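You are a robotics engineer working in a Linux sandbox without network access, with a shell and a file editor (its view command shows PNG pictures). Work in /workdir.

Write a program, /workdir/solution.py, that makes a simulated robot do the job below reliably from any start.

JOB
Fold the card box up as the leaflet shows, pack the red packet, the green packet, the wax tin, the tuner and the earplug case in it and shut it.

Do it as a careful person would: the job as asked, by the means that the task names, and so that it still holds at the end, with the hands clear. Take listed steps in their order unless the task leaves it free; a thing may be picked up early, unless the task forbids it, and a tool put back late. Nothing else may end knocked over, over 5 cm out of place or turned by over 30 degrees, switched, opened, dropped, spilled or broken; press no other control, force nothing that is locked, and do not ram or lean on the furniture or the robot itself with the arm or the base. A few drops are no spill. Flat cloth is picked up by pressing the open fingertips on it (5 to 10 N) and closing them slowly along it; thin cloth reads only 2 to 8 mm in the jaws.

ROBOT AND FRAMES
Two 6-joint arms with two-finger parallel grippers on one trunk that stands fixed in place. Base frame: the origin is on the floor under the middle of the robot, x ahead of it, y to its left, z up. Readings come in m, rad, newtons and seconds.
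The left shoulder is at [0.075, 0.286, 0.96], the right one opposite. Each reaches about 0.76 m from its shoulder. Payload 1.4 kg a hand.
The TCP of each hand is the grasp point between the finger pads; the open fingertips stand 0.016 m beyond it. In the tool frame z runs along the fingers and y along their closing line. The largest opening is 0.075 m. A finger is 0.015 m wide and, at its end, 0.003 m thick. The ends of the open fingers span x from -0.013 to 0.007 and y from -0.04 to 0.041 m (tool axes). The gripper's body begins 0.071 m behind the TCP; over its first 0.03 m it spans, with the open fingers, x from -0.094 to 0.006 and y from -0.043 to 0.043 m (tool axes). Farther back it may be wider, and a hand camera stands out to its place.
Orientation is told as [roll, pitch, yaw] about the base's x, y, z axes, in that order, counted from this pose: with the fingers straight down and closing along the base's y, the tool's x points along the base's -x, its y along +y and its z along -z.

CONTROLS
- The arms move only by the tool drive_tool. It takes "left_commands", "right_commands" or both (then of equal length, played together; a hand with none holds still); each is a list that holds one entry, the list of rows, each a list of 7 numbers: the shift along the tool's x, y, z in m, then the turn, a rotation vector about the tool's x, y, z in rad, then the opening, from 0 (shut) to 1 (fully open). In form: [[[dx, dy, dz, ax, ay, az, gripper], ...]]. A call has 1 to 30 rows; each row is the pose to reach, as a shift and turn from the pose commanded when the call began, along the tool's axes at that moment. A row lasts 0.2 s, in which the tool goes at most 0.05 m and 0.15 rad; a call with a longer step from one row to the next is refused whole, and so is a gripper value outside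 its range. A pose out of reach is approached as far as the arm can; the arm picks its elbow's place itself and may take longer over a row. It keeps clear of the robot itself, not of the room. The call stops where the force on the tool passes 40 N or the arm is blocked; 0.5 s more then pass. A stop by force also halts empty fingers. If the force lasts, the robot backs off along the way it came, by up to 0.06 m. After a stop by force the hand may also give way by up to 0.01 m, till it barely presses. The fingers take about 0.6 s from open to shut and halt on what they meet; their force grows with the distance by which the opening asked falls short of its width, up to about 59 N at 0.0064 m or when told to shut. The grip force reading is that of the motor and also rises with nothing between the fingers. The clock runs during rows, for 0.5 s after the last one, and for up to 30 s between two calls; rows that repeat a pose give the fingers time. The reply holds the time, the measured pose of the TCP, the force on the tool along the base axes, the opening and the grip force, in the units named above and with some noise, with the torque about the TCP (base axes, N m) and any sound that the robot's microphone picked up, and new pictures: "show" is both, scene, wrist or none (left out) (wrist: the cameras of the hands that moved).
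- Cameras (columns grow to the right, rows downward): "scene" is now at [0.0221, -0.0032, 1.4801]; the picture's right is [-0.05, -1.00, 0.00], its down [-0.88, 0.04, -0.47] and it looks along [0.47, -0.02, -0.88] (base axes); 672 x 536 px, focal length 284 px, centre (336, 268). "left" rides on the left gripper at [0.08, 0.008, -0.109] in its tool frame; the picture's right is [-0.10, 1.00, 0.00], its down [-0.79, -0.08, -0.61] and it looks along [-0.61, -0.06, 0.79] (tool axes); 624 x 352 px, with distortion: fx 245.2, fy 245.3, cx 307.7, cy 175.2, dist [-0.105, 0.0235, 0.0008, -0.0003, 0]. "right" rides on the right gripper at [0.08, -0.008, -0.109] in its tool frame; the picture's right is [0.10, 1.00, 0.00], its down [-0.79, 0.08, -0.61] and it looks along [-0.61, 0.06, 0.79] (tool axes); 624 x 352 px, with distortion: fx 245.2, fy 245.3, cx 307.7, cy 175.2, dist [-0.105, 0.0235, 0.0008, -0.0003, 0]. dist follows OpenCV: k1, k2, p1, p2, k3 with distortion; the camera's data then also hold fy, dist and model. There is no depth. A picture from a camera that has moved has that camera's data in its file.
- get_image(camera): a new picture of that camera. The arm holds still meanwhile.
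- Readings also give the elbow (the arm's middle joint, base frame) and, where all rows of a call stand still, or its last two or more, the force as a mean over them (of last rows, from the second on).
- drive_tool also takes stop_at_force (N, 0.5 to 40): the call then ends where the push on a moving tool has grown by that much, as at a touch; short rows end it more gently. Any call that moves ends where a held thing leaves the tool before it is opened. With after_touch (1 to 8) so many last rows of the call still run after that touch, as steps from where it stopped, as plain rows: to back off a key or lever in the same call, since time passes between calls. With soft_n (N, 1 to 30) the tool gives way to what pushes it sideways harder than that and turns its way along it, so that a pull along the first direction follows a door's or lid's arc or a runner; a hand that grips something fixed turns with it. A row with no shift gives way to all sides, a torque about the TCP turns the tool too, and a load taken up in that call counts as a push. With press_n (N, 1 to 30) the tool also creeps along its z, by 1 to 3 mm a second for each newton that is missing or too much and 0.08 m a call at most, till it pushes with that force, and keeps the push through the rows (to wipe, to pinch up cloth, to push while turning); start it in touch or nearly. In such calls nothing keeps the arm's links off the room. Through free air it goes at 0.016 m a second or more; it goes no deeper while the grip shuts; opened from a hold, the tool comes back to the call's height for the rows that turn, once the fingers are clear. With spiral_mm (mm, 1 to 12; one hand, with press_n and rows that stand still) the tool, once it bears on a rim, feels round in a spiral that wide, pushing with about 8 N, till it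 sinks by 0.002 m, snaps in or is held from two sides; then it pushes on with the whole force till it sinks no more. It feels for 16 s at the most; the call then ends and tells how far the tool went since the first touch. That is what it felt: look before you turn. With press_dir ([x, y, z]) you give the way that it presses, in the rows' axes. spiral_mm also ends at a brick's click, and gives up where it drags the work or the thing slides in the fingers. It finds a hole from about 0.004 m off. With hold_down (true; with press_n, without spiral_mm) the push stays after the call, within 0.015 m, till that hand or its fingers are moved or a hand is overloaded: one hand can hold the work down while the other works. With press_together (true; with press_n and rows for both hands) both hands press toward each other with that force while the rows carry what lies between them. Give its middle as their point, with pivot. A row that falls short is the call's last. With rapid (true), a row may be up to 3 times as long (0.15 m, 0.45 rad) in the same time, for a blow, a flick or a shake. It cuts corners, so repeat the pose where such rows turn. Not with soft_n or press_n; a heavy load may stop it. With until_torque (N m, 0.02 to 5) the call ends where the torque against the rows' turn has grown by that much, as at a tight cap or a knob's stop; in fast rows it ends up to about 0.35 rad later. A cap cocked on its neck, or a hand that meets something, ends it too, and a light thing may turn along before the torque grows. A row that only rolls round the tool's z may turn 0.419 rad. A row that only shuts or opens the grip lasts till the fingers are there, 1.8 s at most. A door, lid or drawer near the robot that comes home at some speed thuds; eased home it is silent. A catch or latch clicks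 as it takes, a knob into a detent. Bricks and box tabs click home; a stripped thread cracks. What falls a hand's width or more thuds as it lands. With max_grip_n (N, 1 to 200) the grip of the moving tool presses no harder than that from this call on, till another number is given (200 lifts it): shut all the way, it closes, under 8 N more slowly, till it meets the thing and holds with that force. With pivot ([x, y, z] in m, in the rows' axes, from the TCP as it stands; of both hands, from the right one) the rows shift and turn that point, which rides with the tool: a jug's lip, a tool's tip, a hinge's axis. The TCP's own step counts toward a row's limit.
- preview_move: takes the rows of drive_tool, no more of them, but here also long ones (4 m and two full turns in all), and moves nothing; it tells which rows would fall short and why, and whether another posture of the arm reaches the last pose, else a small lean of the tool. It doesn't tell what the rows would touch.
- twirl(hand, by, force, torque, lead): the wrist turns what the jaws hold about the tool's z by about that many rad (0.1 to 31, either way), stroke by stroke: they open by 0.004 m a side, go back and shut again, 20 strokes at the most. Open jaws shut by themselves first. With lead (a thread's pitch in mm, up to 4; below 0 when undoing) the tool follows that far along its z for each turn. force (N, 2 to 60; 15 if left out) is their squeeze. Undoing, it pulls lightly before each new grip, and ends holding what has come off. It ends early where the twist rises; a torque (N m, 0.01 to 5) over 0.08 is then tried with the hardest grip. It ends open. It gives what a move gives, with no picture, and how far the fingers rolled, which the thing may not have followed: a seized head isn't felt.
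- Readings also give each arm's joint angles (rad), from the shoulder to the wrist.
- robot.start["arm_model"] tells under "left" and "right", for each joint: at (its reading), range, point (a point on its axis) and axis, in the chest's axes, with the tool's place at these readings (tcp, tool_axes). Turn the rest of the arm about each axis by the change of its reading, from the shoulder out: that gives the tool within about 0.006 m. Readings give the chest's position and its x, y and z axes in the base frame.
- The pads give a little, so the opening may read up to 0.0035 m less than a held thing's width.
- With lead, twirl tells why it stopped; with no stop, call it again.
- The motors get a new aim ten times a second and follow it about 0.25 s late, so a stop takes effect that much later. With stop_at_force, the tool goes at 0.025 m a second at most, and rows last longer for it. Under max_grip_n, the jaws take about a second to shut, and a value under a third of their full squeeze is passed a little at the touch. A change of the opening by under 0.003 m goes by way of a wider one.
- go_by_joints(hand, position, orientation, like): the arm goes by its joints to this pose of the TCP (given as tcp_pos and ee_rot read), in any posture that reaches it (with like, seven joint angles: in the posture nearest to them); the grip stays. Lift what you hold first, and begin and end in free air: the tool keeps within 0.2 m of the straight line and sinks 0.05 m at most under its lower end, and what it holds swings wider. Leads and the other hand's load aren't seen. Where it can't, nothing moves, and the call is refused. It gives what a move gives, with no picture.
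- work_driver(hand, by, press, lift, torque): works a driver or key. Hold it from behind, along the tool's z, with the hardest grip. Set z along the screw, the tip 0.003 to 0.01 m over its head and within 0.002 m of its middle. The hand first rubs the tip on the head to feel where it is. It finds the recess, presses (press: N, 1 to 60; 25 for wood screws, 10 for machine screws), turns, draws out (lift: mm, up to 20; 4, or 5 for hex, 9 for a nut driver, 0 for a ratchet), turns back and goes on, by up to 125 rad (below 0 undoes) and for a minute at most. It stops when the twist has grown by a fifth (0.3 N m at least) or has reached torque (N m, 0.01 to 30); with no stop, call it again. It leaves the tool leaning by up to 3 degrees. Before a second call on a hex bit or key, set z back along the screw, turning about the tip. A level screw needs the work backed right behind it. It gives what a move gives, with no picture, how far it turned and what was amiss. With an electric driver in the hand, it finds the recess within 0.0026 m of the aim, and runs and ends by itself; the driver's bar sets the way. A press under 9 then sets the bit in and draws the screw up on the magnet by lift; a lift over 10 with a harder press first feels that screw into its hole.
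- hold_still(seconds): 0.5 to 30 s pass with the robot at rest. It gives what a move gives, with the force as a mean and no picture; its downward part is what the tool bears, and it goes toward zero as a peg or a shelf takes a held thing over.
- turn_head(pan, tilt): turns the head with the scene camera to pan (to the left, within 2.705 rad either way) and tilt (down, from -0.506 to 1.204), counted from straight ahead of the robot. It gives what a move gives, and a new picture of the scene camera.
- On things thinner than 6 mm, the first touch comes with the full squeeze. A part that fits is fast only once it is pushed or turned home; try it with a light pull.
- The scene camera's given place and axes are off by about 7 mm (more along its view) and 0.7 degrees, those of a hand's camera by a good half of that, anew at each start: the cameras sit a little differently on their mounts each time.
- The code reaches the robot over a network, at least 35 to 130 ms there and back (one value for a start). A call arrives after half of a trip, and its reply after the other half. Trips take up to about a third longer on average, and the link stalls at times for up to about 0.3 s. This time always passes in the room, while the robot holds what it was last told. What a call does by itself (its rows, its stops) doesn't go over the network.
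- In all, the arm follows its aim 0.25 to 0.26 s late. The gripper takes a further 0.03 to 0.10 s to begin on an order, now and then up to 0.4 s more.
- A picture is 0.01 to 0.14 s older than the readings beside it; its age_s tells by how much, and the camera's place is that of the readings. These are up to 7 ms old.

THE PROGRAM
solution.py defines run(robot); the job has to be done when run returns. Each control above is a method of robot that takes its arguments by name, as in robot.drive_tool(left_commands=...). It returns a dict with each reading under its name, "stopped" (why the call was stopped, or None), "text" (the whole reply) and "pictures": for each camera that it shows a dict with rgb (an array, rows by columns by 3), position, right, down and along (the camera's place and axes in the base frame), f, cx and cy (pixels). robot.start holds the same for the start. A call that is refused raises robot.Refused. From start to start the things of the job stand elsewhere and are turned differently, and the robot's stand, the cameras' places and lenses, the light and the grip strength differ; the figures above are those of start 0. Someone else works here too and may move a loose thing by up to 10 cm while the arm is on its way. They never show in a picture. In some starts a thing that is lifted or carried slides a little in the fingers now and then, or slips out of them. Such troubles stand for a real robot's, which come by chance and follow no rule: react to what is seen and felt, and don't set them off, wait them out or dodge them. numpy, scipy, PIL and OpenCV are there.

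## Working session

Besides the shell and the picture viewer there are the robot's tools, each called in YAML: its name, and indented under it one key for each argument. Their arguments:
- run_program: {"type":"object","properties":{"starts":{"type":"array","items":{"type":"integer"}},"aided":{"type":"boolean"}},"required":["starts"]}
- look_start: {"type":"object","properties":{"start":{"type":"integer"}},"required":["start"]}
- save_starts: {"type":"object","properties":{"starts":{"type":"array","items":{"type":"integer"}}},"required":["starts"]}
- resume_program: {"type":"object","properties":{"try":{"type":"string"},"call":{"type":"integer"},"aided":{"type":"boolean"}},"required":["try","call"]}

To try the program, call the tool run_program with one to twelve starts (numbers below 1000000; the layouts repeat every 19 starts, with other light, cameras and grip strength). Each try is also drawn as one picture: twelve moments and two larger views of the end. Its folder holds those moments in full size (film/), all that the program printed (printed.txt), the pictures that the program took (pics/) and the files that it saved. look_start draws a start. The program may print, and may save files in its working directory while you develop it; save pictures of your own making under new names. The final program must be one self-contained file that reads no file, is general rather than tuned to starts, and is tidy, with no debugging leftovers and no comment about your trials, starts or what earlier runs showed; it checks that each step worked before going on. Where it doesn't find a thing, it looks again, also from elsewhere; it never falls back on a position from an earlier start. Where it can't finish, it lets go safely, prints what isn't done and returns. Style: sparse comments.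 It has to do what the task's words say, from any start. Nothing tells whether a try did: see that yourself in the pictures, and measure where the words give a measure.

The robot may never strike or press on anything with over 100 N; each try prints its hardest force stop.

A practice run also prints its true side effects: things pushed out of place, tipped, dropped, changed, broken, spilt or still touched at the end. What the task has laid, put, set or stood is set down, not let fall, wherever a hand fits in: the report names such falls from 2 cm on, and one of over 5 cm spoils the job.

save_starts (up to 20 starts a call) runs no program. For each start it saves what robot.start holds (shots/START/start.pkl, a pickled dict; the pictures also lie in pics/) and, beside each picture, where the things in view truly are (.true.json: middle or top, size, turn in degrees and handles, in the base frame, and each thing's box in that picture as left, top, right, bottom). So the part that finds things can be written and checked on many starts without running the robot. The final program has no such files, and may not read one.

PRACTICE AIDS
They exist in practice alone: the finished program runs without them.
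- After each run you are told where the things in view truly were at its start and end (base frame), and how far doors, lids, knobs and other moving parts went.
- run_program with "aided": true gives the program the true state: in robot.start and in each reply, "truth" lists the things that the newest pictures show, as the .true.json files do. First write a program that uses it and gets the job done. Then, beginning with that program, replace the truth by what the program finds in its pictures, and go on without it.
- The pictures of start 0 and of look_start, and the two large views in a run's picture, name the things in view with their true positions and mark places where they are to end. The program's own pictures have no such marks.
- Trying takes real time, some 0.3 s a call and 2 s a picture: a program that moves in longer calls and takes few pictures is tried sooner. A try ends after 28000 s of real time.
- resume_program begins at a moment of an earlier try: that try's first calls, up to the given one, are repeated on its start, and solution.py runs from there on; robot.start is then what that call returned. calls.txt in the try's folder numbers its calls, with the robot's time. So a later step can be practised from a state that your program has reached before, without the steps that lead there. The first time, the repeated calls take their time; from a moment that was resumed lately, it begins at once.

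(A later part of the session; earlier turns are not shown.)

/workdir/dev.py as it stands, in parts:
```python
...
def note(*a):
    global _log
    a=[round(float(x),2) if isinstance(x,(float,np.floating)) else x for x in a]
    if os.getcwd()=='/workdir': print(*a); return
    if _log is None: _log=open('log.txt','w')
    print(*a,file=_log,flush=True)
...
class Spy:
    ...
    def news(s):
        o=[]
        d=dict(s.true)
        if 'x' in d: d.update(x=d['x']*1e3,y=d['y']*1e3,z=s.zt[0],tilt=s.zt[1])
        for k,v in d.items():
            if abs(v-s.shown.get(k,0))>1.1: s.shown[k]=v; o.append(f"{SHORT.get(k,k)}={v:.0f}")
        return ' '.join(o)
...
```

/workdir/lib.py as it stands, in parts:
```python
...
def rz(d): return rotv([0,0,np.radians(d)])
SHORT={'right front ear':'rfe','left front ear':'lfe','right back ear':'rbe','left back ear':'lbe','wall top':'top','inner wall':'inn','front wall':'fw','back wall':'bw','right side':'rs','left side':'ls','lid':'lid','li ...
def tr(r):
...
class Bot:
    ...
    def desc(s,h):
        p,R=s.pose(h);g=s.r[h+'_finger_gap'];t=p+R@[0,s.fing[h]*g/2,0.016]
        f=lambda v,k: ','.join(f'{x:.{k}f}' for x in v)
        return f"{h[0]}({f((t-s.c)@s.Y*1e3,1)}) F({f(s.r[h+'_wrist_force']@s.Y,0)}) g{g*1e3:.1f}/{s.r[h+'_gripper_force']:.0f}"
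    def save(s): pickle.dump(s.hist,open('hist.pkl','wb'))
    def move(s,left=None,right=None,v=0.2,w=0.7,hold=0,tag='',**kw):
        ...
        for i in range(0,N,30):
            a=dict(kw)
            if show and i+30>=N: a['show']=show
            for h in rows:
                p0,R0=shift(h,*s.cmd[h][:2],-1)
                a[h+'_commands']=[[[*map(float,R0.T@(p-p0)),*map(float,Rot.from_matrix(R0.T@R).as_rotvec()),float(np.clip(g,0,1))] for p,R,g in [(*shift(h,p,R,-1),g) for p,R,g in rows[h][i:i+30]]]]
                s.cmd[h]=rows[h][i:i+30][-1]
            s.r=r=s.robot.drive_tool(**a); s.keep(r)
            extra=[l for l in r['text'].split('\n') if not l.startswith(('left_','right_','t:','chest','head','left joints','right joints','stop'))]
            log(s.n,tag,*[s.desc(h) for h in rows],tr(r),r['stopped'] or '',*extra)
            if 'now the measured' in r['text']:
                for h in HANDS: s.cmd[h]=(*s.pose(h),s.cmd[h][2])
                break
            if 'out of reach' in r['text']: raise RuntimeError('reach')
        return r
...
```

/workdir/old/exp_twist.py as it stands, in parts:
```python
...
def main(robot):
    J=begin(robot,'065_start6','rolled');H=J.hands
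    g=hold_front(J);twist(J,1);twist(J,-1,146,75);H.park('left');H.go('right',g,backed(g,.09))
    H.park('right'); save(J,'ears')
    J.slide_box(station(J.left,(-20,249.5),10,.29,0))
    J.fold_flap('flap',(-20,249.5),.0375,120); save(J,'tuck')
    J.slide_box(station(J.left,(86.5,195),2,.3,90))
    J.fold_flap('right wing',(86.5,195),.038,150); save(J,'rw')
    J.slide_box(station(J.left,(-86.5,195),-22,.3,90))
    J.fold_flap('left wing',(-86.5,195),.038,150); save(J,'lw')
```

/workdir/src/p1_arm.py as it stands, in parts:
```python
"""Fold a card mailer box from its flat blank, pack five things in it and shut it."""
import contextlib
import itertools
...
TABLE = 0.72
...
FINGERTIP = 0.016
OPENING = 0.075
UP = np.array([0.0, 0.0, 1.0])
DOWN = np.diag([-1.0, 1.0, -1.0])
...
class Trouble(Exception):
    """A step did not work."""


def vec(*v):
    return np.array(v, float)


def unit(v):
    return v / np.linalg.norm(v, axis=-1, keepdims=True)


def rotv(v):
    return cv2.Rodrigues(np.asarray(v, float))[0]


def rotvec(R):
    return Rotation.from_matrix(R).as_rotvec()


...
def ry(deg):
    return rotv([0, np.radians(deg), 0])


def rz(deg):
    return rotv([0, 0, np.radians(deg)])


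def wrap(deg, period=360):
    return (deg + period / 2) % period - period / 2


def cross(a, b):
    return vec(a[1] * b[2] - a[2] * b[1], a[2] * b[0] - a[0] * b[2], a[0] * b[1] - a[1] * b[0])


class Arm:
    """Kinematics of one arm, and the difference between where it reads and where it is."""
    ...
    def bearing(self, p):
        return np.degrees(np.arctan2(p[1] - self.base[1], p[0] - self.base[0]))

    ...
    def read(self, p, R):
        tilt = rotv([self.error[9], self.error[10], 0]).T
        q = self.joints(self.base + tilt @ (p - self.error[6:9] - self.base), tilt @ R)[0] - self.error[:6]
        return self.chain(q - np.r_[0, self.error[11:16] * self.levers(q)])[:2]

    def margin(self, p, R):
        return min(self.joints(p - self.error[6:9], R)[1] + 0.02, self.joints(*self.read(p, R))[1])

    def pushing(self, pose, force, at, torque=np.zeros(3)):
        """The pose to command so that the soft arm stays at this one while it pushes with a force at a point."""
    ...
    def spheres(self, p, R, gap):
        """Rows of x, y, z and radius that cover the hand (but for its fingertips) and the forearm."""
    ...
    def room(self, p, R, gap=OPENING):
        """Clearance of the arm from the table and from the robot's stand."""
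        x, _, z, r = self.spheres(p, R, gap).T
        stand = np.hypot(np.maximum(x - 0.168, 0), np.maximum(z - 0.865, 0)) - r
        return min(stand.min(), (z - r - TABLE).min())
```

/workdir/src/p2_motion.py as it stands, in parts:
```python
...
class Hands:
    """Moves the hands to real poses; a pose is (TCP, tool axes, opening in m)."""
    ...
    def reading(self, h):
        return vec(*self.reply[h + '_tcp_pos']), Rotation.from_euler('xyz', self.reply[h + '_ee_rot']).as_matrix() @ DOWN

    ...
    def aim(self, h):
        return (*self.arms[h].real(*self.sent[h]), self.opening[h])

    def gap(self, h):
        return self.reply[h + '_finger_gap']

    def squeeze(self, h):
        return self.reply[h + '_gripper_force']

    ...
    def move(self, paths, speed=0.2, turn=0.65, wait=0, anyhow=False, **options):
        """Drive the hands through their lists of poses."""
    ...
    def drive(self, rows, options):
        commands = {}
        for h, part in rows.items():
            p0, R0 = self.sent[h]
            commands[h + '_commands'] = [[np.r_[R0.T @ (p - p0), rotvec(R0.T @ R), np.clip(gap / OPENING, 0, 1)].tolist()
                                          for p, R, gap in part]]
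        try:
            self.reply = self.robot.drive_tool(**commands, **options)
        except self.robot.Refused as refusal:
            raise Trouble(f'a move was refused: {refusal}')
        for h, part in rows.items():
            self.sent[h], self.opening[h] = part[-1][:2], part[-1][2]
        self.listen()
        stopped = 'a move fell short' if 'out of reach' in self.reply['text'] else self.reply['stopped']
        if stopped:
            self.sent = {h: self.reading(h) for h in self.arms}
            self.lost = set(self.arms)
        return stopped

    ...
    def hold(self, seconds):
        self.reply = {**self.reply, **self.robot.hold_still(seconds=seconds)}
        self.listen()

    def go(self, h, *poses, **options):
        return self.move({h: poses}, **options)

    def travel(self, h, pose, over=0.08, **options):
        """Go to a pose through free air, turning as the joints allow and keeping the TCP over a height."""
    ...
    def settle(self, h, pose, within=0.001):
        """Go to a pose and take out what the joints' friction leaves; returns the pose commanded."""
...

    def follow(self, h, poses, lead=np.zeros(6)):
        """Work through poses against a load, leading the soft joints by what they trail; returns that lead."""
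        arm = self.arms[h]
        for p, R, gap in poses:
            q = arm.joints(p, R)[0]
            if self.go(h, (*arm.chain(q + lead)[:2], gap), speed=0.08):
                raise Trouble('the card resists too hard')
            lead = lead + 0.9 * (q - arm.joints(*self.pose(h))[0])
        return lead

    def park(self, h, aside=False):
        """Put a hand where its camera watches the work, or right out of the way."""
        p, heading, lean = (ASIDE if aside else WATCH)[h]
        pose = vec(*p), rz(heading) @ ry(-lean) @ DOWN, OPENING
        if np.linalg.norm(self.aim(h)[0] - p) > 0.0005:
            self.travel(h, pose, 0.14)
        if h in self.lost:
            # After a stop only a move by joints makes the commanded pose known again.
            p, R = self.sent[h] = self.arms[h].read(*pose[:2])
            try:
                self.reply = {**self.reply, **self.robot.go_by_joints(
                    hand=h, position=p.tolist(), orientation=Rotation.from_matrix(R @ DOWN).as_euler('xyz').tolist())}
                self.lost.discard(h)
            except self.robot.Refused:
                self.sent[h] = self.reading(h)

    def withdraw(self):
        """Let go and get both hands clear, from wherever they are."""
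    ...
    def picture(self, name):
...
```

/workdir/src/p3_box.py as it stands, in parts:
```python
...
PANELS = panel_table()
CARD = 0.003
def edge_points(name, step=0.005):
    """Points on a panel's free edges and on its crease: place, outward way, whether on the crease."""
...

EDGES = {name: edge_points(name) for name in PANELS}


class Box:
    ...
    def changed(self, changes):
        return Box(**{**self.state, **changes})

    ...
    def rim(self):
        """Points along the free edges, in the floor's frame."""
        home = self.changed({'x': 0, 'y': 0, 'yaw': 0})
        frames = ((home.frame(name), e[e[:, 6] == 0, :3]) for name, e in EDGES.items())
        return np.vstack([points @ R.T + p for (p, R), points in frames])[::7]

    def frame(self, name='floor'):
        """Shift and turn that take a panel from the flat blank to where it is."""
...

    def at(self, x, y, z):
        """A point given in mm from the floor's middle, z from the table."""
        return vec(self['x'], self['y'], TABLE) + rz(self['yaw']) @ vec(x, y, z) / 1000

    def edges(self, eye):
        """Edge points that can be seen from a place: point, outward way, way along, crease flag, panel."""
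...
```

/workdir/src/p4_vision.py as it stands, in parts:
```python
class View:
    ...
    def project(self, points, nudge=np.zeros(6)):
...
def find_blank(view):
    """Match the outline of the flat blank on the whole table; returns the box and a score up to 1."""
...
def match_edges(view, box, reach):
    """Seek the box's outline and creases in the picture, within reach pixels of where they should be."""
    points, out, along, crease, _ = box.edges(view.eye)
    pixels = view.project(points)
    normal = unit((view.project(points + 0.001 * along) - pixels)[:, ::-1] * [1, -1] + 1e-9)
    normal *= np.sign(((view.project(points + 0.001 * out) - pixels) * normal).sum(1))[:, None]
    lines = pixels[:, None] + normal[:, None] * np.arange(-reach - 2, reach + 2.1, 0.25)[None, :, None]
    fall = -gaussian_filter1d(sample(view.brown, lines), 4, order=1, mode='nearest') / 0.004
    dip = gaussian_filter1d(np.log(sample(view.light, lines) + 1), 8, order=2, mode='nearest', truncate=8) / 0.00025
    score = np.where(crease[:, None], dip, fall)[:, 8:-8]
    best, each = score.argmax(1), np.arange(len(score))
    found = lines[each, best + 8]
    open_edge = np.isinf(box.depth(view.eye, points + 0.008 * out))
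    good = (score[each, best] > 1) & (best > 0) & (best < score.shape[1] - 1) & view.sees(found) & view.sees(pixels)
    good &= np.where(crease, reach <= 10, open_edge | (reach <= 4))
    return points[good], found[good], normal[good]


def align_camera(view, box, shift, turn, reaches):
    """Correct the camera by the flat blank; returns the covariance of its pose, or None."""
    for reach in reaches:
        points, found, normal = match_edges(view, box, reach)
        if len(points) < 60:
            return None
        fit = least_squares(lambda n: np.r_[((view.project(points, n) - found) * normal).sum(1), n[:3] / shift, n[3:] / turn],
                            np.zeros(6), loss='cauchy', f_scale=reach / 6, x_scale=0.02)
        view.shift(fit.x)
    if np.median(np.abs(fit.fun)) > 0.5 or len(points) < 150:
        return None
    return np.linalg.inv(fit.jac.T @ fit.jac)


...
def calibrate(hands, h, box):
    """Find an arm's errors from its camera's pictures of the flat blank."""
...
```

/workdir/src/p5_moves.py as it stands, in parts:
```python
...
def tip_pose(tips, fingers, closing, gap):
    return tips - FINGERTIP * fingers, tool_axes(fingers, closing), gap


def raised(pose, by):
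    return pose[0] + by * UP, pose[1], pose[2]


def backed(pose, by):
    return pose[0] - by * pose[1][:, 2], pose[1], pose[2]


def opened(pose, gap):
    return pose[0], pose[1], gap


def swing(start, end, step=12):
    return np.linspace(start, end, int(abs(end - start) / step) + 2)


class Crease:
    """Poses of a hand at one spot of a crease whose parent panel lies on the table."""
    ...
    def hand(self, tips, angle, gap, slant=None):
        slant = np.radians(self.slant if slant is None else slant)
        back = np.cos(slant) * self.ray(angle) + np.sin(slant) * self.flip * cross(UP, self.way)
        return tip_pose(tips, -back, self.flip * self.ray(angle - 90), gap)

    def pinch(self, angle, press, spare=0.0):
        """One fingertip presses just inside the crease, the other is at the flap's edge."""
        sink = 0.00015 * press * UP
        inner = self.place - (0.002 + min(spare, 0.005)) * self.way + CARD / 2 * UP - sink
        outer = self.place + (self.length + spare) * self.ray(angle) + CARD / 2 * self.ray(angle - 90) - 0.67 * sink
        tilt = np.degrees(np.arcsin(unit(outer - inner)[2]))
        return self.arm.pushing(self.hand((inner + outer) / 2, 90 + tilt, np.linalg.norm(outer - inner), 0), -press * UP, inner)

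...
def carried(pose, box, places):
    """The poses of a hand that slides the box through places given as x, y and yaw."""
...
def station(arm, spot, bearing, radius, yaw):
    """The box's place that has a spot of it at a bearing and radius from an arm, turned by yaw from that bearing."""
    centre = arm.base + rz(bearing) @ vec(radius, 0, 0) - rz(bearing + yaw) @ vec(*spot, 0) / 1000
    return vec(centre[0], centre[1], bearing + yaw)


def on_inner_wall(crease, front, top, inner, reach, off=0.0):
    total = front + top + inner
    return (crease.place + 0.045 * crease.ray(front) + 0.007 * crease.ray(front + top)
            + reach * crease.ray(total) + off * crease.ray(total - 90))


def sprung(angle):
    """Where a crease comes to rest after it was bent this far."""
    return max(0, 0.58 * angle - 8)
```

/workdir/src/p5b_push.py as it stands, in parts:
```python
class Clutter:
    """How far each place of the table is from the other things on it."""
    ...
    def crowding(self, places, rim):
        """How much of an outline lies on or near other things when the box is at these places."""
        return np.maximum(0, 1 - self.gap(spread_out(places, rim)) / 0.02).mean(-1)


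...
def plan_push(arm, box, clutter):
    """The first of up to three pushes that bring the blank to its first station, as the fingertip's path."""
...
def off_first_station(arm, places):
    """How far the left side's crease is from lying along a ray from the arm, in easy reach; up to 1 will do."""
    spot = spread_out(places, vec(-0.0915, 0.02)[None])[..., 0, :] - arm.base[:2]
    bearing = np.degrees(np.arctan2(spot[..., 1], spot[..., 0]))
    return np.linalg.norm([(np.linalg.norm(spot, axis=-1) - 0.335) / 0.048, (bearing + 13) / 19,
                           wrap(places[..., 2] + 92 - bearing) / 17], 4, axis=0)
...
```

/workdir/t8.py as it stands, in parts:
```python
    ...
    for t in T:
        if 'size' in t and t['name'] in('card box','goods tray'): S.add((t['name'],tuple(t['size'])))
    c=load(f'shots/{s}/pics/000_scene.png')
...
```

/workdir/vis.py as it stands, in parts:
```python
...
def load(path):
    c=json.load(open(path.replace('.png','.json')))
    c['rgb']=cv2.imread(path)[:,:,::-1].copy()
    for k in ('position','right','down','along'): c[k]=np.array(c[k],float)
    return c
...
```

```bash
cd /workdir && cat > src/p4b_track.py <<'E'


PLACE = ['x', 'y', 'yaw']


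def refine(views, box, spreads, reaches):
    """Fit the box's state to the edges in the pictures; spreads tells how far each figure may be off."""
    keys, start = list(spreads), box
    scale = vec(*spreads.values())
    for reach in reaches:
        rows, gaps = [], []
        for view in views:
            points, found, normal, panel = match_edges(view, box, reach)
            pixels = view.project(points)
            rows.append(np.array([((view.project(points + 1e-3 * box.motion(key, points, panel)) - pixels) * normal).sum(1)
                                  for key in keys]).T * 1e3 * scale)
            gaps.append(((found - pixels) * normal).sum(1))
        rows, gaps, step = np.vstack(rows), np.concatenate(gaps), np.zeros(len(keys))
        moved = vec(*(box[key] - start[key] for key in keys)) / scale
        for width in (reach / 2, reach / 4, reach / 6):
            weight = 1 / (1 + ((gaps - rows @ step) / width) ** 2)
            step = np.linalg.solve(rows.T * weight @ rows + np.eye(len(keys)), rows.T @ (weight * gaps) - moved)
        box = box.changed({key: box[key] + by for key, by in zip(keys, step * scale)})
    return box
E
cat > src/p6_job.py <<'E'


SETTING = 25
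SIDES = {-1: 'left', 1: 'right'}


class Bench:
    """The hands, what is known of the box, and the moves that all folds share."""

    def __init__(self, robot):
        self.robot, self.hands = robot, Hands(robot)
        self.box = self.clutter = None
        self.further = collections.Counter()

    @property
    def left(self):
        return self.hands.arms['left']

    @property
    def right(self):
        return self.hands.arms['right']

    def achieve(self, what, done, action, tries=5):
        """Repeat an action until its result is seen."""
        self.step = what
        for _ in range(tries):
            if done():
                return
            mark(self, what)
            try:
                action()
            except Trouble as trouble:
                note('TROUBLE', str(trouble)[:70], trace(trouble))
                print(f'{what}: {trouble}')
                self.hands.withdraw()
                self.look()
        if not done():
            raise Failure(what)

    def expect(self, changes):
        self.box = self.box.changed(changes)

    def watch(self):
        for h in ('right', 'left'):
            self.hands.park(h)
        return [self.hands.picture(name) for name in ('scene', 'right', 'left')]

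    def look(self, changes=None):
        raise NotImplementedError

    def find_flat(self):
        """Find the flat blank with the head's camera; tells how far it has moved."""
        hands, before = self.hands, self.box
        for h in sorted(hands.arms, key=lambda h: -abs(hands.pose(h)[0][1])):
            hands.park(h, aside=True)
        for pan in (0.1, 0.4, -0.3):
            if hands.head is None:
                self.robot.turn_head(pan=pan, tilt=1.1)
                hands.hold(1)
            view = hands.picture('scene')
            box, score = find_blank(view)
            if score > 0.6:
                break
        else:
            raise Failure('finding the blank')
        self.box = refine([view], box, {'x': 0.02, 'y': 0.02, 'yaw': 5}, (6, 4, 3, 2))
        if hands.head is None and align_camera(view, self.box, 0.007, 0.012, (4, 3, 2)) is not None:
            hands.head = view.eye, view.axes
        self.clutter = Clutter(view, self.box)
        note('flat', score, self.box.place * [1e3, 1e3, 1], off_first_station(self.left, self.box.place))
        return np.inf if before is None else np.linalg.norm(self.box.at(0, 200, 0) - before.at(0, 200, 0))

    def learn_arm(self, h):
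        for _ in range(3):
            try:
                calibrate(self.hands, h, self.box)
                good = True
            except Trouble as trouble:
                note('TROUBLE', trouble)
                good = False
            if self.find_flat() < 0.003 and good:
                return
            self.hands.arms[h].error = Arm.PRIOR.copy()
        raise Failure(f'gauging the {h} arm')

    def push_blank(self):
        """Push the flat blank by an edge, with the fingertips sliding lightly on the table."""
        path = []
        for tip in plan_push(self.left, self.box, self.clutter):
            lean = np.interp(np.linalg.norm((tip - self.left.base)[:2]), (0.45, 0.58), (0, 29))
            R = rz(self.left.bearing(tip)) @ ry(-lean) @ DOWN
            path.append(self.left.pushing((tip - R @ [0.005, 0, FINGERTIP], R, 0.001), -3 * UP, tip))
        self.hands.travel('left', raised(path[0], 0.025))
        self.hands.go('left', path[0], *path, speed=0.05, wait=2)
        self.hands.go('left', raised(path[-1], 0.04), speed=0.08)

    def lay_blank(self):
        for _ in range(12):
            if off_first_station(self.left, self.box.place) < 1:
                return
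            with contextlib.suppress(Trouble):
                self.push_blank()
            self.find_flat()
        raise Failure('pushing the blank into reach')

    def crease(self, name, spot, length=0.0):
        return Crease(self.left, self.box, name, spot, length)

    def lift_flap(self, crease, to=55, spare=0.005):
        """One fingertip pins the card by the crease while the other hooks the flap's edge and lifts it."""
        hands, above = self.hands, crease.pinch(0, 0, 0.005)
        hands.travel('left', raised(crease.pinch(0, 0, spare), 0.008), 0.1)
        hands.settle('left', raised(above, 0.005))
        hands.go('left', crease.pinch(0, 4, 0.005), crease.pinch(0, 4), crease.pinch(0, 4), crease.pinch(0, 21), speed=0.04)
        hands.go('left', opened(crease.pinch(0, 21), 0.02), max_grip_n=12, wait=3)
        for angle in swing(10, to):
            hands.go('left', opened(crease.pinch(angle, min(21, 29 - angle / 4)), 0.02), turn=0.3)
            if hands.gap('left') < crease.length - 0.01:
                break
        note(' lift', angle, round(hands.gap('left') * 1e3))
        hands.go('left', crease.pinch(angle - 5, 0, 0.007), raised(crease.pinch(angle / 2, 0, 0.007), 0.07))

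    def grasp(self, *path):
        self.hands.go('left', *path, speed=0.06, max_grip_n=200, wait=4)
        if not 0.0008 < self.hands.gap('left') < 0.0055:
            raise Trouble('the card is not between the fingers')

    def take_flap(self, crease, rest):
        """Get the pads on both faces of a raised flap; returns its angle and the fingertips' radius."""
        hands, angle = self.hands, max(rest, 36)
        edge = crease.place + crease.length * crease.ray(rest)
        overlap = min(crease.length - 0.014, 0.028, (edge[2] - TABLE - 0.008) / np.sin(np.radians(angle)))
        mouth = edge + crease.ray(angle + 90) * (0.008 if rest < 36 else 0)
        hands.travel('left', crease.hand(mouth + 0.02 * crease.ray(angle) + 0.03 * UP, max(angle, 50), 0.026), 0.1)
        hands.go('left', crease.hand(mouth + 0.015 * crease.ray(angle), angle, 0.026),
                 crease.hand(mouth - overlap * crease.ray(angle), angle, 0.026), speed=0.08)
        self.grasp(*[crease.grip(angle, crease.length - overlap, gap) for gap in (0.02, 0.01, 0)])
        return angle, crease.length - overlap

    def let_go(self, h, gap=0.025):
        pose = opened(self.hands.aim(h), gap)
        self.hands.go(h, pose, pose, pose, backed(pose, 0.04))

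    def fold_flap(self, name, spot, length, to, most):
        """Raise a flap, or bend a raised one so far over that it springs back to where it should stand."""
        crease = self.crease(name, spot, length)
        if length * np.sin(np.radians(self.box[name])) < 0.0135:
            self.lift_flap(crease)
            return self.look({name: self.box[name] + 18})
        start, radius = self.take_flap(crease, self.box[name])
        deep = length - radius > 0.018
        end = min(most, to + self.further[name]) if deep else 85
        self.hands.go('left', *[crease.grip(a, radius) for a in swing(start, end)], wait=2)
        if deep:
            self.further[name] += 4
            for _ in range(self.further[name] // 4):
                self.hands.hold(SETTING)
        note(' bent', self.robot.true.get(name))
        self.hands.go('left', *[crease.grip(a, radius) for a in swing(end, sprung(end) + (10 if deep else 2))])
        self.let_go('left')
        self.look({name: sprung(end) + 8 * deep})

    def slide_box(self, *places):
        """Take the box by a standing side and slide it."""
        box, grips = self.box, []
        for y, s, flip in itertools.product((0, 25), SIDES, (1, -1)):
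            name = f'{SIDES[s]} side'
            if box[name] > 55:
                crease, angle = self.crease(name, (91.5 * s, y), 0.045), min(box[name] + 1, 90)
                crease.flip = flip
                grips.append(crease.hand(crease.place + 0.02 * crease.ray(angle), angle, 0, 0))
        if not grips:
            raise Trouble('no side stands to take the box by')
        grip = max(grips, key=lambda g: min(0.15, *(self.left.margin(p, R) for p, R, _ in [g] + carried(g, box, places))))
        self.hands.travel('left', opened(backed(grip, 0.04), 0.03), 0.1)
        self.grasp(opened(grip, 0.03), grip)
        path = list(itertools.takewhile(lambda pose: self.left.margin(*pose[:2]) > 0, carried(grip, box, places)))
        self.hands.go('left', grip, *path, speed=0.12, turn=0.5, wait=1)
        p, R = self.hands.pose('left')
        turn = R @ grip[1].T
        self.expect(dict(zip(PLACE, (*(p + turn @ (box.at(0, 0, 0) - grip[0]))[:2], wrap(box['yaw'] + np.degrees(rotvec(turn)[2]))))))
        self.let_go('left')
        self.look({})

    def bring(self, place, within=0.02):
        """Slide the box to a place, round the other things, unless it lies there."""
        for _ in range(4):
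            here = self.box.place
            way = place - here
            if np.linalg.norm(way[:2]) < within and abs(way[2]) < 350 * within:
                return
            goal = here + way / np.ceil(abs(way[2]) / 135 + 1e-6)

            def cost(aside):
                places = np.vstack([np.linspace(end, (here + goal) / 2 + aside, 6) for end in (here, goal)])
                return self.clutter.crowding(places, self.box.rim()).sum() + np.linalg.norm(aside) + (places[-1, 0] < 0.3)
            aside = min((vec(x, y, 0) for x in (0, -0.04) for y in (0, -0.04, 0.04) if abs(way[2]) > 40 or x == y == 0), key=cost)
            self.slide_box((here + goal) / 2 + aside, goal)

    def pin(self, h, y, press):
        """Shut fingertips pin the card, leaning toward their own arm."""
        crease = Crease(self.hands.arms[h], self.box, *(('back', (-15, y)) if h == 'left' else ('front', (10, y))), 0)
        pose = crease.hand(crease.place + 0.003 * UP, 48, 0, 0)
        self.hands.travel(h, raised(pose, 0.02), 0.1)
        self.hands.go(h, pose, crease.arm.pushing(pose, -press * UP, crease.place), speed=0.08)
        return pose


class Folder(Bench):
    """The folds of the leaflet."""

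    def fold_side(self, s):
        name = f'{SIDES[s]} side'
        if s > 0:
            self.bring(station(self.left, (91.5, 20), -22, 0.31, -90), 0.035)
        elif self.box[name] < 12 and off_first_station(self.left, self.box.place) > 1.25:
            self.lay_blank()
        self.fold_flap(name, (91.5 * s, 20), 0.045, 140, 143)

    def swing_ear(self, side, end):
        """One fingertip pins the flat wall while the other swings the ear in."""
        self.bring(vec(0.31, 0.17, -68) if end > 0 else vec(0.35, 0.19, 10))
        box, hands, name = self.box, self.hands, f"{SIDES[side]} {'back' if end > 0 else 'front'} ear"
        pin = box.at(36 * side, 110 * end, 3)

        def compass(x, y, press):
            foot = pin - 0.0001 * press * UP
            span = box.at(x * side, y * end, 3) - pin
            span += 0.14 * np.linalg.norm(span) * UP
            closing = unit(span)
            pose = tip_pose(foot + span / 2, unit(closing * closing[2] - UP), -side * end * closing, np.linalg.norm(span))
            return self.left.pushing(pose, -press * UP, foot)
        to = (121 if end > 0 else 109) + self.further[name]
        arc = [(91.5 - 38 * np.sin(a), 68.5 + 38 * np.cos(a)) for a in np.radians(swing(0, to))]
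        hands.travel('left', raised(compass(110, 105, 0), 0.01), 0.1)
        hands.go('left', compass(110, 105, 16), *[compass(*at, 16) for at in arc], speed=0.05, turn=0.5, wait=2, max_grip_n=200)
        self.further[name] += 3
        hands.hold(SETTING)
        note(' swung', self.robot.true.get(name))
        hands.go('left', *[compass(*at, 16) for at in arc[:2:-1]], compass(*arc[3], 0), raised(compass(*arc[3], 0), 0.07), speed=0.1)
        self.look({name: 95 if end > 0 else 72})

    def curl_front(self):
        """Bend the crease at the top of the front wall while that wall is pinned flat."""
        self.bring(station(self.left, (-22, -116.5), -20, 0.3, 8))
        hands = self.hands
        if self.box['top'] + self.box['inner'] < 13:
            self.lift_flap(self.crease('top', (-22, -116.5), 0.0495))
            return self.look({'top': 10, 'inner': 10})
        crease = Crease(self.right, self.box, 'top', (50, -116.5), 0.0495)
        crease.flip = 1

        def curling(angle, push, radius=0.03):
            tip = crease.place + radius * crease.ray(angle) + 0.002 * crease.ray(angle - 90)
            return self.right.pushing(crease.hand(tip + 0.01 * crease.ray(130), 40, 0.02, -5), push * crease.ray(angle + 95), tip)
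        held = self.pin('left', -104, 20)
        hands.travel('right', backed(curling(8, 0, 0.055), 0.05), 0.1)
        hands.go('right', curling(8, 0, 0.055), max_grip_n=30)
        hands.go('right', curling(12, 1, 0.04), curling(25, 3), curling(40, 6), *[curling(a, 7) for a in range(55, 131, 15)], speed=0.05, wait=2)
        hands.hold(10)
        note(' curled', self.robot.true.get('top'), self.robot.true.get('inner'))
        hands.go('right', curling(100, 2), curling(70, 0), backed(curling(60, 0), 0.04))
        hands.go('left', held, backed(held, 0.06))
        self.look({'top': 67, 'inner': 11})

    def hold_side(self, side, press):
        """The left hand grips a side, sets it upright and holds the box down by it."""
        crease = self.crease(f'{SIDES[side]} side', (91.5 * side, 58), 0.045)
        start, upright = (crease.hand(crease.place + 0.024 * crease.ray(a), a, 0, 25 * side * crease.flip) for a in (80, 92))
        self.hands.travel('left', opened(backed(start, 0.04), 0.03), 0.1)
        self.hands.go('left', opened(start, 0.03), start, max_grip_n=200, wait=3)
        self.hands.go('left', self.left.pushing(upright, -press * UP - crease.way, upright[0]), speed=0.08)
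        return upright

    def roll_front(self):
        """Raise the front wall, roll the inner wall over the ears and squeeze its tabs home."""
        if self.box['front'] < 13:
            self.bring(station(self.left, (-22, -116.5), -20, 0.3, 8), 0.05)
            self.lift_flap(self.crease('front', (-18, -71.5), 0.047), spare=0.02)
            return self.look({'front': 22, 'top': self.box['top']})
        self.bring(vec(0.36, 0.16, -20), 0.015)
        hands, crease = self.hands, Crease(self.right, self.box, 'front', (30, -71.5), 0.045)
        crease.flip = 1

        def raising(front, push):
            tip = crease.place + 0.038 * crease.ray(front) + 0.002 * crease.ray(front - 90)
            return self.right.pushing(crease.hand(tip + 0.035 * crease.ray(130), 40, 0.07, -5), push * crease.ray(front + 95), tip)

        def rolling(top, inner, angle):
            tip, across = on_inner_wall(crease, 90, top, inner, 0.031, CARD / 2), crease.ray(angle - 90)
            gap = (CARD / 2 - (tip - crease.place) @ crease.way) / (across @ crease.way)
            return crease.hand(tip + gap / 2 * across, angle, gap, -18)

        def astride(height, width, gap, slant=-18):
            return crease.hand(crease.place + height * UP - (width - CARD) / 2 * crease.way, 88, gap, slant)

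        def lean(pose, push, press, **options):
            hands.go('right', self.right.pushing(pose, -push * crease.way - press * UP, pose[0]), speed=0.06, **options)
        held = self.pin('left', 35, 18)
        hands.travel('right', backed(raising(12, 0), 0.06), 0.1)
        hands.go('right', raising(12, 0), max_grip_n=200)
        hands.go('right', *[raising(*k) for k in ((25, 2.5), (40, 5), (55, 6), (70, 7), (85, 8), (91, 9))], speed=0.06)
        lean(rolling(65, 12, 50), 7, 2)
        lean(rolling(80, 15, 58), 6, 6)
        hands.go('left', held)
        hands.go('left', self.hold_side(-1, 0))
        self.let_go('left')
        held = self.hold_side(1, 8)
        note(' held', self.robot.news())
        lean(rolling(90, 30, 76), 2, 4)
        lean(rolling(90, 60, 88), 2, 4)
        lean(astride(0.006, 0.034, 0.034), 2, 4, wait=3)
        lean(astride(0.006, 0.034, 0.034), 2, 0)
        lean(astride(0.006, 0.012, 0), 1, 0, wait=5)
        for slant in (-8, -22, -8, -18):
            lean(astride(0.007, 0.01, 0, slant), 1, 0)
        note(' squeezed', hands.gap('right') * 1e3, self.robot.news())
        lean(astride(0.007, 0.01, 0), 1, 0, max_grip_n=10, wait=5)
        hands.move({'right': [astride(0.007, 0.01, 0)], 'left': [held]})
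        self.let_go('left')
        self.let_go('right', 0.04)
        if hands.clicks:
            self.expect({name: 90 for name in PANELS if name.endswith(('side', 'front ear'))})
        self.look({'front': 90, 'top': 82, 'inner': 97} if hands.clicks else {'front': 54, 'top': 65, 'inner': 40})

    def fold_tuck(self):
        self.bring(station(self.left, (-20, 249.5), 12, 0.29, 0), 0.03)
        self.fold_flap('flap', (-20, 249.5), 0.0375, 120, 128)

    def fold_wing(self, s):
        self.bring(station(self.left, (86.5 * s, 195), *((2, 0.3) if s > 0 else (-20, 0.32)), 90), 0.03)
        self.fold_flap(f'{SIDES[s]} wing', (86.5 * s, 195), 0.038, 150, 153)

    def lid_spot(self, hinge, back, lid, radius):
        return hinge.place + 0.045 * hinge.ray(back) + radius * hinge.ray(back + lid) + CARD / 2 * hinge.ray(back + lid - 90)

    def tipping(self, back, lid, push, radius=0.115, gap=0.0):
        """A left fingertip on the outside of the lid."""
        hinge = self.crease('back', (-10, 71.5))
        tip = self.lid_spot(hinge, back, lid, radius)
        return self.left.pushing(hinge.hand(tip + gap / 2 * hinge.ray(-50), 40, gap, 10), push * hinge.ray(back + lid + 100), tip)

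    def stand_lid(self):
        """Reach behind the open lid and push it upright."""
        back, lid = self.box['back'], self.box['lid']
        self.hands.travel('left', self.tipping(back, lid - 9, 0, 0.17), 0.2)
        self.hands.go('left', self.tipping(back, lid - 9, 0),
                      *[self.tipping(a, lid, 1.2) for a in swing(back, 91)], speed=0.1)

    def raise_back(self):
        """Lift the lid by its flap, or push it on until the back wall stands."""
        self.bring(vec(0.33, 0.15, -5), 0.025)
        hands, start, flap = self.hands, self.box['back'], self.box['flap']
        crease = self.crease('back', (-20, 71.5))

        def grip(back, gap=0.0):
            return crease.hand(crease.place + 0.178 * crease.ray(back) + 0.016 * crease.ray(back + flap), back + flap, gap, 0)
        held = self.pin('right', 0, 9)
        if start < 15:
            hands.travel('left', backed(grip(start, 0.03), 0.04), 0.1)
            self.grasp(grip(start, 0.03), grip(start))
            hands.go('left', *map(grip, swing(start, 64)), wait=2)
            hands.hold(SETTING)
            hands.go('left', *map(grip, swing(64, 30)))
            self.let_go('left')
        else:
            self.stand_lid()
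            hands.go('left', self.tipping(92, 10, 1.5), wait=2)
            hands.hold(SETTING)
            note(' up', self.robot.true.get('back'), self.robot.true.get('lid'))
            hands.go('left', *[self.tipping(a, 0, 0) for a in swing(92, 40)], self.tipping(40, 0, 0, 0.18), speed=0.1)
        hands.go('right', held, backed(held, 0.09))
        self.look({'back': 22 if start < 15 else 52, 'lid': 0})

    def shut(self):
        """The left hand folds the lid down and backs the box while the right pushes the flap in."""
        hands, rest, start = self.hands, self.box['flap'], min(self.box['lid'], 35)
        hinge, wall = self.crease('back', (-10, 71.5)), Crease(self.right, self.box, 'front', (-10, -71.5), 0)

        def on_lid(lid, push, backing=0):
            tip = self.lid_spot(hinge, 90, lid, 0.062)
            span = hinge.place + 0.004 * hinge.way + 0.0355 * UP - tip
            pose = hinge.hand(tip + span / 2, 90 + np.degrees(np.arcsin(unit(span)[2])), np.linalg.norm(span), 10)
            return self.left.pushing(pose, push * hinge.ray(lid + 180) - backing * hinge.way, tip)

        def on_flap(lid, flap, push):
            total = 90 + lid + flap
            tip = hinge.place + 0.045 * UP + 0.133 * hinge.ray(90 + lid) + 0.023 * hinge.ray(total) + 0.003 * hinge.ray(total - 90)
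            return self.right.pushing(wall.hand(tip, 42, 0, 0), push * hinge.ray(total + 90), tip)
        stop = wall.hand(wall.place + 0.034 * UP + 0.004 * wall.way, 42, 0, 0)
        hands.travel('right', backed(stop, 0.03), 0.1)
        hands.go('right', stop)
        self.stand_lid()
        hands.move({'left': [self.tipping(90, start + (35 - start) * t, 1 + 2 * t, 0.115 - 0.053 * t, 0.07 * t) for t in np.linspace(0, 1, 5)]
                    + [on_lid(a, 3) for a in swing(43, 63)],
                    'right': [self.right.pushing(stop, -1.5 * wall.way, stop[0])]}, speed=0.08)
        hands.go('right', backed(stop, 0.04), raised(backed(stop, 0.04), 0.05), on_flap(63, rest - 35, 0))
        hands.go('right', on_flap(63, rest - 5, 0))
        for flap in (85, 100, 118):
            push = max(0, flap - rest) / 9
            hands.move({'left': [on_lid(63, 3, 0.7 * push)], 'right': [on_flap(63, flap, push)]}, speed=0.06)
        note(' pushed', self.robot.news())
        for lid in (70, 79):
            hands.move({'left': [on_lid(lid, 6, 0.7 * push)], 'right': [on_flap(lid, 118, push)]}, speed=0.04)
        hands.move({'left': [on_lid(80, 5)], 'right': [on_flap(79, 100, 0), backed(on_flap(77, 90, 0), 0.06)]}, speed=0.08)
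        hands.go('left', on_lid(90, 10), speed=0.05, wait=3)
        hands.hold(SETTING)
        hands.go('left', on_lid(90, 0), backed(opened(on_lid(90, 0), OPENING), 0.12), speed=0.06)
        self.look({'back': 88, 'lid': 92, 'flap': 87})

    def fold_up(self):
        def fold(name, least, action, *arguments):
            self.achieve(f'folding the {name}', lambda: self.box[name] > least, lambda: action(*arguments), 8)
        for s in SIDES:
            fold(f'{SIDES[s]} side', 75, self.fold_side, s)
        for s in (1, -1):
            fold(f'{SIDES[s]} front ear', 63, self.swing_ear, s, -1)
        self.achieve('bending the top of the front wall', lambda: self.box['top'] + self.box['inner'] > 58, self.curl_front)
        self.achieve('locking the front wall', lambda: self.hands.clicks and self.box['front'] > 82, self.roll_front, 7)
        fold('flap', 58, self.fold_tuck)
        for s in (1, -1):
            fold(f'{SIDES[s]} wing', 85, self.fold_wing, s)
        for s in (1, -1):
            fold(f'{SIDES[s]} back ear', 87, self.swing_ear, s, 1)
        fold('back', 40, self.raise_back)
E
cat > src/p8_main.py <<'E'


class Job(Folder):
    def prepare(self):
        self.find_flat()
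        self.learn_arm('left')
        self.lay_blank()
        self.learn_arm('right')
E
python3 - <<'E'
import re
s=open('src/p1_arm.py').read()
s=s.replace("import contextlib","import collections\nimport contextlib").replace('''    """A step did not work."""
''','''    """An attempt at a step did not work."""


class Failure(Exception):
    """A step cannot be done."""
''')
open('src/p1_arm.py','w').write(s)
s=open('src/p4_vision.py').read()
s=s.replace("points, out, along, crease, _ = box.edges(view.eye)\n    pixels = view.project(points)","points, out, along, crease, panel = box.edges(view.eye)\n    pixels = view.project(points)").replace("return points[good], found[good], normal[good]","return points[good], found[good], normal[good], panel[good]").replace("points, found, normal = match_edges","points, found, normal, _ = match_edges")
open('src/p4_vision.py','w').write(s)
s=open('src/p3_box.py').read()
s=s.replace('''    def at(self, x, y, z):''','''    def motion(self, key, points, panels):
        """How points on these panels move as one figure of the state grows."""
        if key in ('x', 'y'):
            return np.eye(3)['xy'.index(key)]
        if key == 'yaw':
            return np.radians(np.cross(UP, points - self.at(0, 0, 0)))
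        (p, R), (_, at, way, _) = self.frame(key), PANELS[key]
        return np.radians(np.cross(R @ cross(way, UP), points - p - R @ at)) * HANGS_ON[key][panels, None]

    def at(self, x, y, z):''')
s=s.replace('''EDGES = {name: edge_points(name) for name in PANELS}
''','''def lineage(name):
    return [name] + lineage(PANELS[name][0]) if name else []


EDGES = {name: edge_points(name) for name in PANELS}
HANGS_ON = {name: np.array([name in lineage(other) for other in PANELS]) for name in PANELS}
''')
open('src/p3_box.py','w').write(s)
s=open('src/p2_motion.py').read()
i=s.index("    def follow(");j=s.index("    def park(");s=s[:i]+s[j:]
open('src/p2_motion.py','w').write(s)
E
```

```text
(no output)
```

```bash
cd /workdir && cp dev.py old/dev5.py && cat > dev.py <<'E'
"""dev harness: loads src/*.py into one namespace, with logging"""
import glob, pickle, os, time, traceback
os.environ.setdefault('OPENBLAS_NUM_THREADS','1')
import numpy as np
np.set_printoptions(suppress=True,precision=1,linewidth=250)
_log=None; T0=time.time()
def note(*a):
    global _log
    a=[round(float(x),2) if isinstance(x,(float,np.floating)) else x for x in a]
    if os.getcwd()=='/workdir': print(*a); return
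    if _log is None: _log=open('log.txt','w')
    print(*a,file=_log,flush=True)
for f in sorted(glob.glob('/workdir/src/p*.py')): exec(compile(open(f).read(),f,'exec'))
SHORT={'left wing':'lw','right wing':'rw','right front ear':'rfe','left front ear':'lfe','right back ear':'rbe','left back ear':'lbe','right side':'rs','left side':'ls'}
MINE={'wall top':'top','inner wall':'inner','front wall':'front','back wall':'back','lid flap':'flap','left lid wing':'left wing','right lid wing':'right wing'}
class Spy:
    """wraps the robot: counts calls and keeps the truth"""
    gauge=None; zt=(0,0)
    def __init__(s,robot):
        s.robot=robot; s.start=robot.start; s.Refused=robot.Refused; s.n=0; s.hist=[]; s.true={}; s.seen={}; s.shown={}; s.things={}; s.take(robot.start)
    def take(s,r):
        for t in r.get('truth',[]):
            s.things[t['name']]=t
            if t['name']=='card box': s.true.update(x=t['centre'][0],y=t['centre'][1],yaw=t['yaw']); s.zt=(t['centre'][2]*1e3-721.5,t['tilt'])
            elif 'now' in t: n=t['name'][9:]; n=MINE.get(n,n); s.true[n]=t['now']; s.seen[n]=s.n
    def news(s):
        o=[]; d=dict(s.true)
        if 'x' in d: d.update(x=d['x']*1e3,y=d['y']*1e3,z=s.zt[0],tilt=s.zt[1])
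        for k,v in d.items():
            if abs(v-s.shown.get(k,0))>(6 if k in 'xy' else 2.1): s.shown[k]=v; o.append(f"{SHORT.get(k,k)}={v:.0f}")
        return ' '.join(o)
    def setgauge(s,box): s.gauge=(vec(s.true['x'],s.true['y'],0),vec(box['x'],box['y'],0),box['yaw']-s.true['yaw'])
    def box(s):
        b=Box(**s.true)
        if s.gauge is None: return b
        a,c,d=s.gauge;p=c+rz(d)@(vec(b['x'],b['y'],0)-a)
        return b.changed(dict(x=p[0],y=p[1],yaw=b['yaw']+d))
    def __getattr__(s,k):
        def f(**kw):
            s.n+=1; r=getattr(s.robot,k)(**kw); s.take(r); return r
        return f
JOB=[]; MODE=['true']; _tr=None
_drive=Hands.drive
def drive(s,rows,options):
    global _tr
    try: return _drive(s,rows,options)
    finally:
        if MODE[0]!='dry' and JOB and JOB[0].box:
            r=s.reply; b=JOB[0].box; Y=rz(b['yaw']); o=[]; f=lambda v,k: ','.join(f'{x:.{k}f}' for x in v)
            extra=[l[:160] for l in r['text'].split('\n') if l and not l.startswith(('left_','right_','t:','chest','head','left joints','right joints','stops so'))]
            for h in rows:
                p,R=s.pose(h); o.append(f"{h[0]}({f((p+R[:,2]*FINGERTIP-b.at(0,0,0))@Y*1e3,0)}) e({f((p-s.aim(h)[0])@Y*1e3,0)}) F({f(r[h+'_wrist_force']@Y,0)}) g{s.gap(h)*1e3:.1f}/{s.squeeze(h):.0f}")
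            _tr=_tr or [open('trace.txt','w'),{}]; old=s.robot.shown; s.robot.shown=_tr[1]
            print(s.robot.n,where()[-1],*o,s.robot.news(),*extra,file=_tr[0],flush=True); s.robot.shown=old
Hands.drive=drive
def trace(e): return [f'{f.name}:{f.lineno}' for f in traceback.extract_tb(e.__traceback__) if f.filename[-12:-10]!='p2' and '/src/' in f.filename][-3:]
def where(): return [f'{f.name}:{f.lineno}' for f in traceback.extract_stack() if any(k in f.filename for k in('p4_','p6','p7','p8','exp'))]
def mark(J,what):
    if MODE[0]=='dry': return
    R=J.robot
    if R.gauge is None and 'x' in R.true: R.setgauge(J.box)
    pickle.dump(({k:v for k,v in J.hands.__dict__.items() if k not in('robot','reply')},{k:v for k,v in J.__dict__.items() if k not in('robot','hands')},(R.true,R.gauge,R.things)),open(f'state{R.n}.pkl','wb'))
    note(f'@{R.n}',what.replace('folding the ',''))
def begin(robot,run=None,n=0):
    J=Job(robot); JOB[:]=[J]
    if run:
        h,j,(true,robot.gauge,things)=pickle.load(open(glob.glob(f'/workdir/runs/{run}')[0]+f'/state{n}.pkl','rb'))
        J.hands.__dict__.update(h); J.__dict__.update(j); robot.true={**true,**robot.true}; robot.things={**things,**robot.things}; robot.n=n; robot.news()
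        if MODE[0]=='dry': robot.robot.at={h:(*J.hands.sent[h],J.hands.opening[h]) for h in J.hands.sent}; J.hands.reply=robot.robot.reply()
    return J
_look=Bench.look; _watch=Bench.watch
def watch(s):
    views=_watch(s)
    if MODE[0]!='dry':
        R=s.robot
        pickle.dump(dict(views=[dict(png=cv2.imencode('.png',s.hands.shots[k]['rgb'])[1],meta={a:b for a,b in s.hands.shots[k].items() if a!='rgb'},eye=v.eye,axes=v.axes,hidden=np.packbits(v.hidden>0)) for k,v in zip(('scene','right','left'),views)],
            prior=LOOK[0],changes=LOOK[1],true=R.box().state if R.true else None,fresh=[k for k,n in R.seen.items() if n>R.n-4],things=R.things,gauge=R.gauge),open(f'look{R.n:03d}.pkl','wb'))
    LOOK[2:]=[views]; return views
Bench.watch=watch; LOOK=[None,None]
_picture=Hands.picture
def picture(s,name):
    v=_picture(s,name); Hands.shots[name]=s.reply['pictures'][name]; return v
Hands.picture=picture; Hands.shots={}
def look(s,changes=None,**k):
    R=s.robot; LOOK[:]=[s.box.state,changes]; old=s.box
    if MODE[0]=='dry':
        s.watch(); s.expect(changes or {})
        if s.box['front']>50: s.hands.clicks=2
        return
    if MODE[0]=='eye': _look(s,changes,**k)
    else:
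        views=s.watch(); R.true.update({k:v for k,v in (changes or {}).items() if R.seen.get(k,0)<R.n-6})
        s.box=refine(views[:1],R.box(),{'x':.01,'y':.01,'yaw':3},(4,3,2))
    if R.true:
        t=R.box(); d={k:(s.box[k]-t[k])*(1e3 if k in 'xy' else 1) for k in t.state if k in PLACE or R.seen.get(k,0)>R.n-4}
        note('  >',R.news(),*[f'!{SHORT.get(k,k)}{v:+.0f}' for k,v in d.items() if abs(v)>(2.5 if k in PLACE else 5)],*[f'?{SHORT.get(k,k)}{s.box[k]:.0f}' for k in changes or {} if k not in d])
    else: note('  >',*[f"{SHORT.get(k,k)}={v*(1e3 if k in 'xy' else 1):.0f}" for k,v in s.box.state.items() if abs(v-old[k])>(.008 if k in 'xy' else 4)])
Bench.look=look
class Fake:
    class Refused(Exception): pass
    def __init__(s):
        s.at={h:(vec(.3,y,.9),DOWN,.075) for h,y in(('left',.4),('right',-.4))}; s.start=s.reply(); s.rows=0; s.arms={h:Arm(h) for h in s.at}
        s.start['pictures']=pickle.load(open('/workdir/shots/0/start.pkl','rb'))['pictures']; s.held=.002
    def reply(s):
        r={'text':'','stopped':None}
        for h,(p,R,g) in s.at.items(): r.update({h+'_tcp_pos':p,h+'_ee_rot':Rotation.from_matrix(R@DOWN).as_euler('xyz'),h+'_finger_gap':.05 if abs(g-.02)<1e-6 else g if g>1e-6 else s.held,h+'_gripper_force':0,h+'_wrist_force':np.zeros(3)})
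        return r
    def drive_tool(s,**k):
        rows={h:k.get(h+'_commands',[[]])[0] for h in s.at}; at0=dict(s.at); m=(1,); near=(1,)
        for i in range(max(map(len,rows.values()))):
            s.rows+=1
            for h,(p,R,g) in at0.items():
                if rows[h]:
                    r=rows[h][i]; s.at[h]=(p+R@r[:3],R@rotv(r[3:6]),r[6]*.075)
                    if s.at[h][0][2]>.728: m=min(m,(round(s.arms[h].room(*s.at[h]),3),h,i))
            a,b=(s.arms[h].spheres(*s.at[h]) for h in s.at); d=(np.linalg.norm(a[:,None,:3]-b[None,:,:3],axis=2)-a[:,None,3]-b[None,:,3]); near=min(near,(round(d.min(),3),*map(int,np.unravel_index(d.argmin(),d.shape)),i))
        if m[0]<.002: print('ROOM',*m,where()[-2:])
        if near[0]<.02: print('NEAR',*near,where()[-2:])
        return s.reply()
    def hold_still(s,**k): return s.reply()
E
cat > dry.py <<'E'
import dev,traceback
dev.MODE[0]='dry'; dev.Hands.picture=lambda s,n:None
import exp
dev.MODE[0]='dry'
dev.note=exp.note=lambda *a:a[0] in('unreachable','TROUBLE') and print(*a)
r=dev.Fake(); s=dev.Spy(r)
try: (exp.dry if hasattr(exp,'dry') else exp.main)(s); print('dry ok',r.rows*.2,'s',s.n,'calls')
except Exception as e: print('DRY ERR',[f'{f.name}:{f.lineno}' for f in traceback.extract_tb(e.__traceback__)][1:],repr(e))
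E
cat > solution.py <<'E'
import sys, time
sys.path.insert(0,'/workdir')
import dev, exp
def run(robot):
    spy=dev.Spy(robot)
    try: exp.main(spy)
    except Exception as e: dev.note('ERR',dev.trace(e),repr(e))
    dev.note('END',spy.n,'calls',round(time.time()-dev.T0),'s wall',round(time.process_time()),'s cpu')
E
cp solution.py stub.py
cat > exp.py <<'E'
from dev import *
def dry(robot):
    J=begin(robot); J.box=Box(.37,.17,-97); J.clutter=Clutter.__new__(Clutter); J.clutter.distance=np.ones((200,260))
    J.fold_up(); J.shut()
def main(robot):
    J=begin(robot)
    J.prepare(); J.fold_up(); mark(J,'shut'); J.shut()
E
python3 dry.py
```

```text
unreachable (15, 18, array([531.3, 169.1, 811.8]), array([14. , 79.8, 13.8, 86.4, 88.6, 12.2]))
TROUBLE the left hand cannot reach ['fold_wing:331', 'bring:198', 'slide_box:175']
folding the left wing: the left hand cannot reach
unreachable (15, 18, array([531.3, 169.1, 811.8]), array([14. , 79.8, 13.8, 86.4, 88.6, 12.2]))
TROUBLE the left hand cannot reach ['fold_wing:331', 'bring:198', 'slide_box:175']
folding the left wing: the left hand cannot reach
unreachable (15, 18, array([531.3, 169.1, 811.8]), array([14. , 79.8, 13.8, 86.4, 88.6, 12.2]))
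TROUBLE the left hand cannot reach ['fold_wing:331', 'bring:198', 'slide_box:175']
folding the left wing: the left hand cannot reach
unreachable (15, 18, array([531.3, 169.1, 811.8]), array([14. , 79.8, 13.8, 86.4, 88.6, 12.2]))
TROUBLE the left hand cannot reach ['fold_wing:331', 'bring:198', 'slide_box:175']
folding the left wing: the left hand cannot reach
unreachable (15, 18, array([531.3, 169.1, 811.8]), array([14. , 79.8, 13.8, 86.4, 88.6, 12.2]))
TROUBLE the left hand cannot reach ['fold_wing:331', 'bring:198', 'slide_box:175']
folding the left wing: the left hand cannot reach
unreachable (15, 18, array([531.3, 169.1, 811.8]), array([14. , 79.8, 13.8, 86.4, 88.6, 12.2]))
TROUBLE the left hand cannot reach ['fold_wing:331', 'bring:198', 'slide_box:175']
folding the left wing: the left hand cannot reach
unreachable (15, 18, array([531.3, 169.1, 811.8]), array([14. , 79.8, 13.8, 86.4, 88.6, 12.2]))
TROUBLE the left hand cannot reach ['fold_wing:331', 'bring:198', 'slide_box:175']
folding the left wing: the left hand cannot reach
unreachable (15, 18, array([531.3, 169.1, 811.8]), array([14. , 79.8, 13.8, 86.4, 88.6, 12.2]))
TROUBLE the left hand cannot reach ['fold_wing:331', 'bring:198', 'slide_box:175']
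folding the left wing: the left hand cannot reach
DRY ERR ['dry:4', 'fold_up:422', 'fold:413', 'achieve:38'] Failure('folding the left wing')
```

```bash
cd /workdir && python3 - <<'E'
s=open('src/p6_job.py').read()
s=s.replace("for y, s, flip in itertools.product((0, 25), SIDES, (1, -1)):","for (y, slant), s, flip in itertools.product(((0, 0), (25, 0), (50, 0), (45, 18), (45, -18)), SIDES, (1, -1)):")
s=s.replace("            if box[name] > 55:","            if box[name] > 55 and (y < 30 or box[f'{SIDES[s]} back ear'] < 20):")
s=s.replace("crease.ray(angle), angle, 0, 0))\n        if not grips","crease.ray(angle), angle, 0, slant))\n        if not grips")
s=s.replace("for p, R, _ in [g] + carried(g, box, places))))","for p, R, _ in [backed(g, 0.04)] + carried(backed(g, 0.04), box, places))))")
open('src/p6_job.py','w').write(s)
E
python3 dry.py | head -30
```

```text
dry ok 606.6 s 348 calls
```

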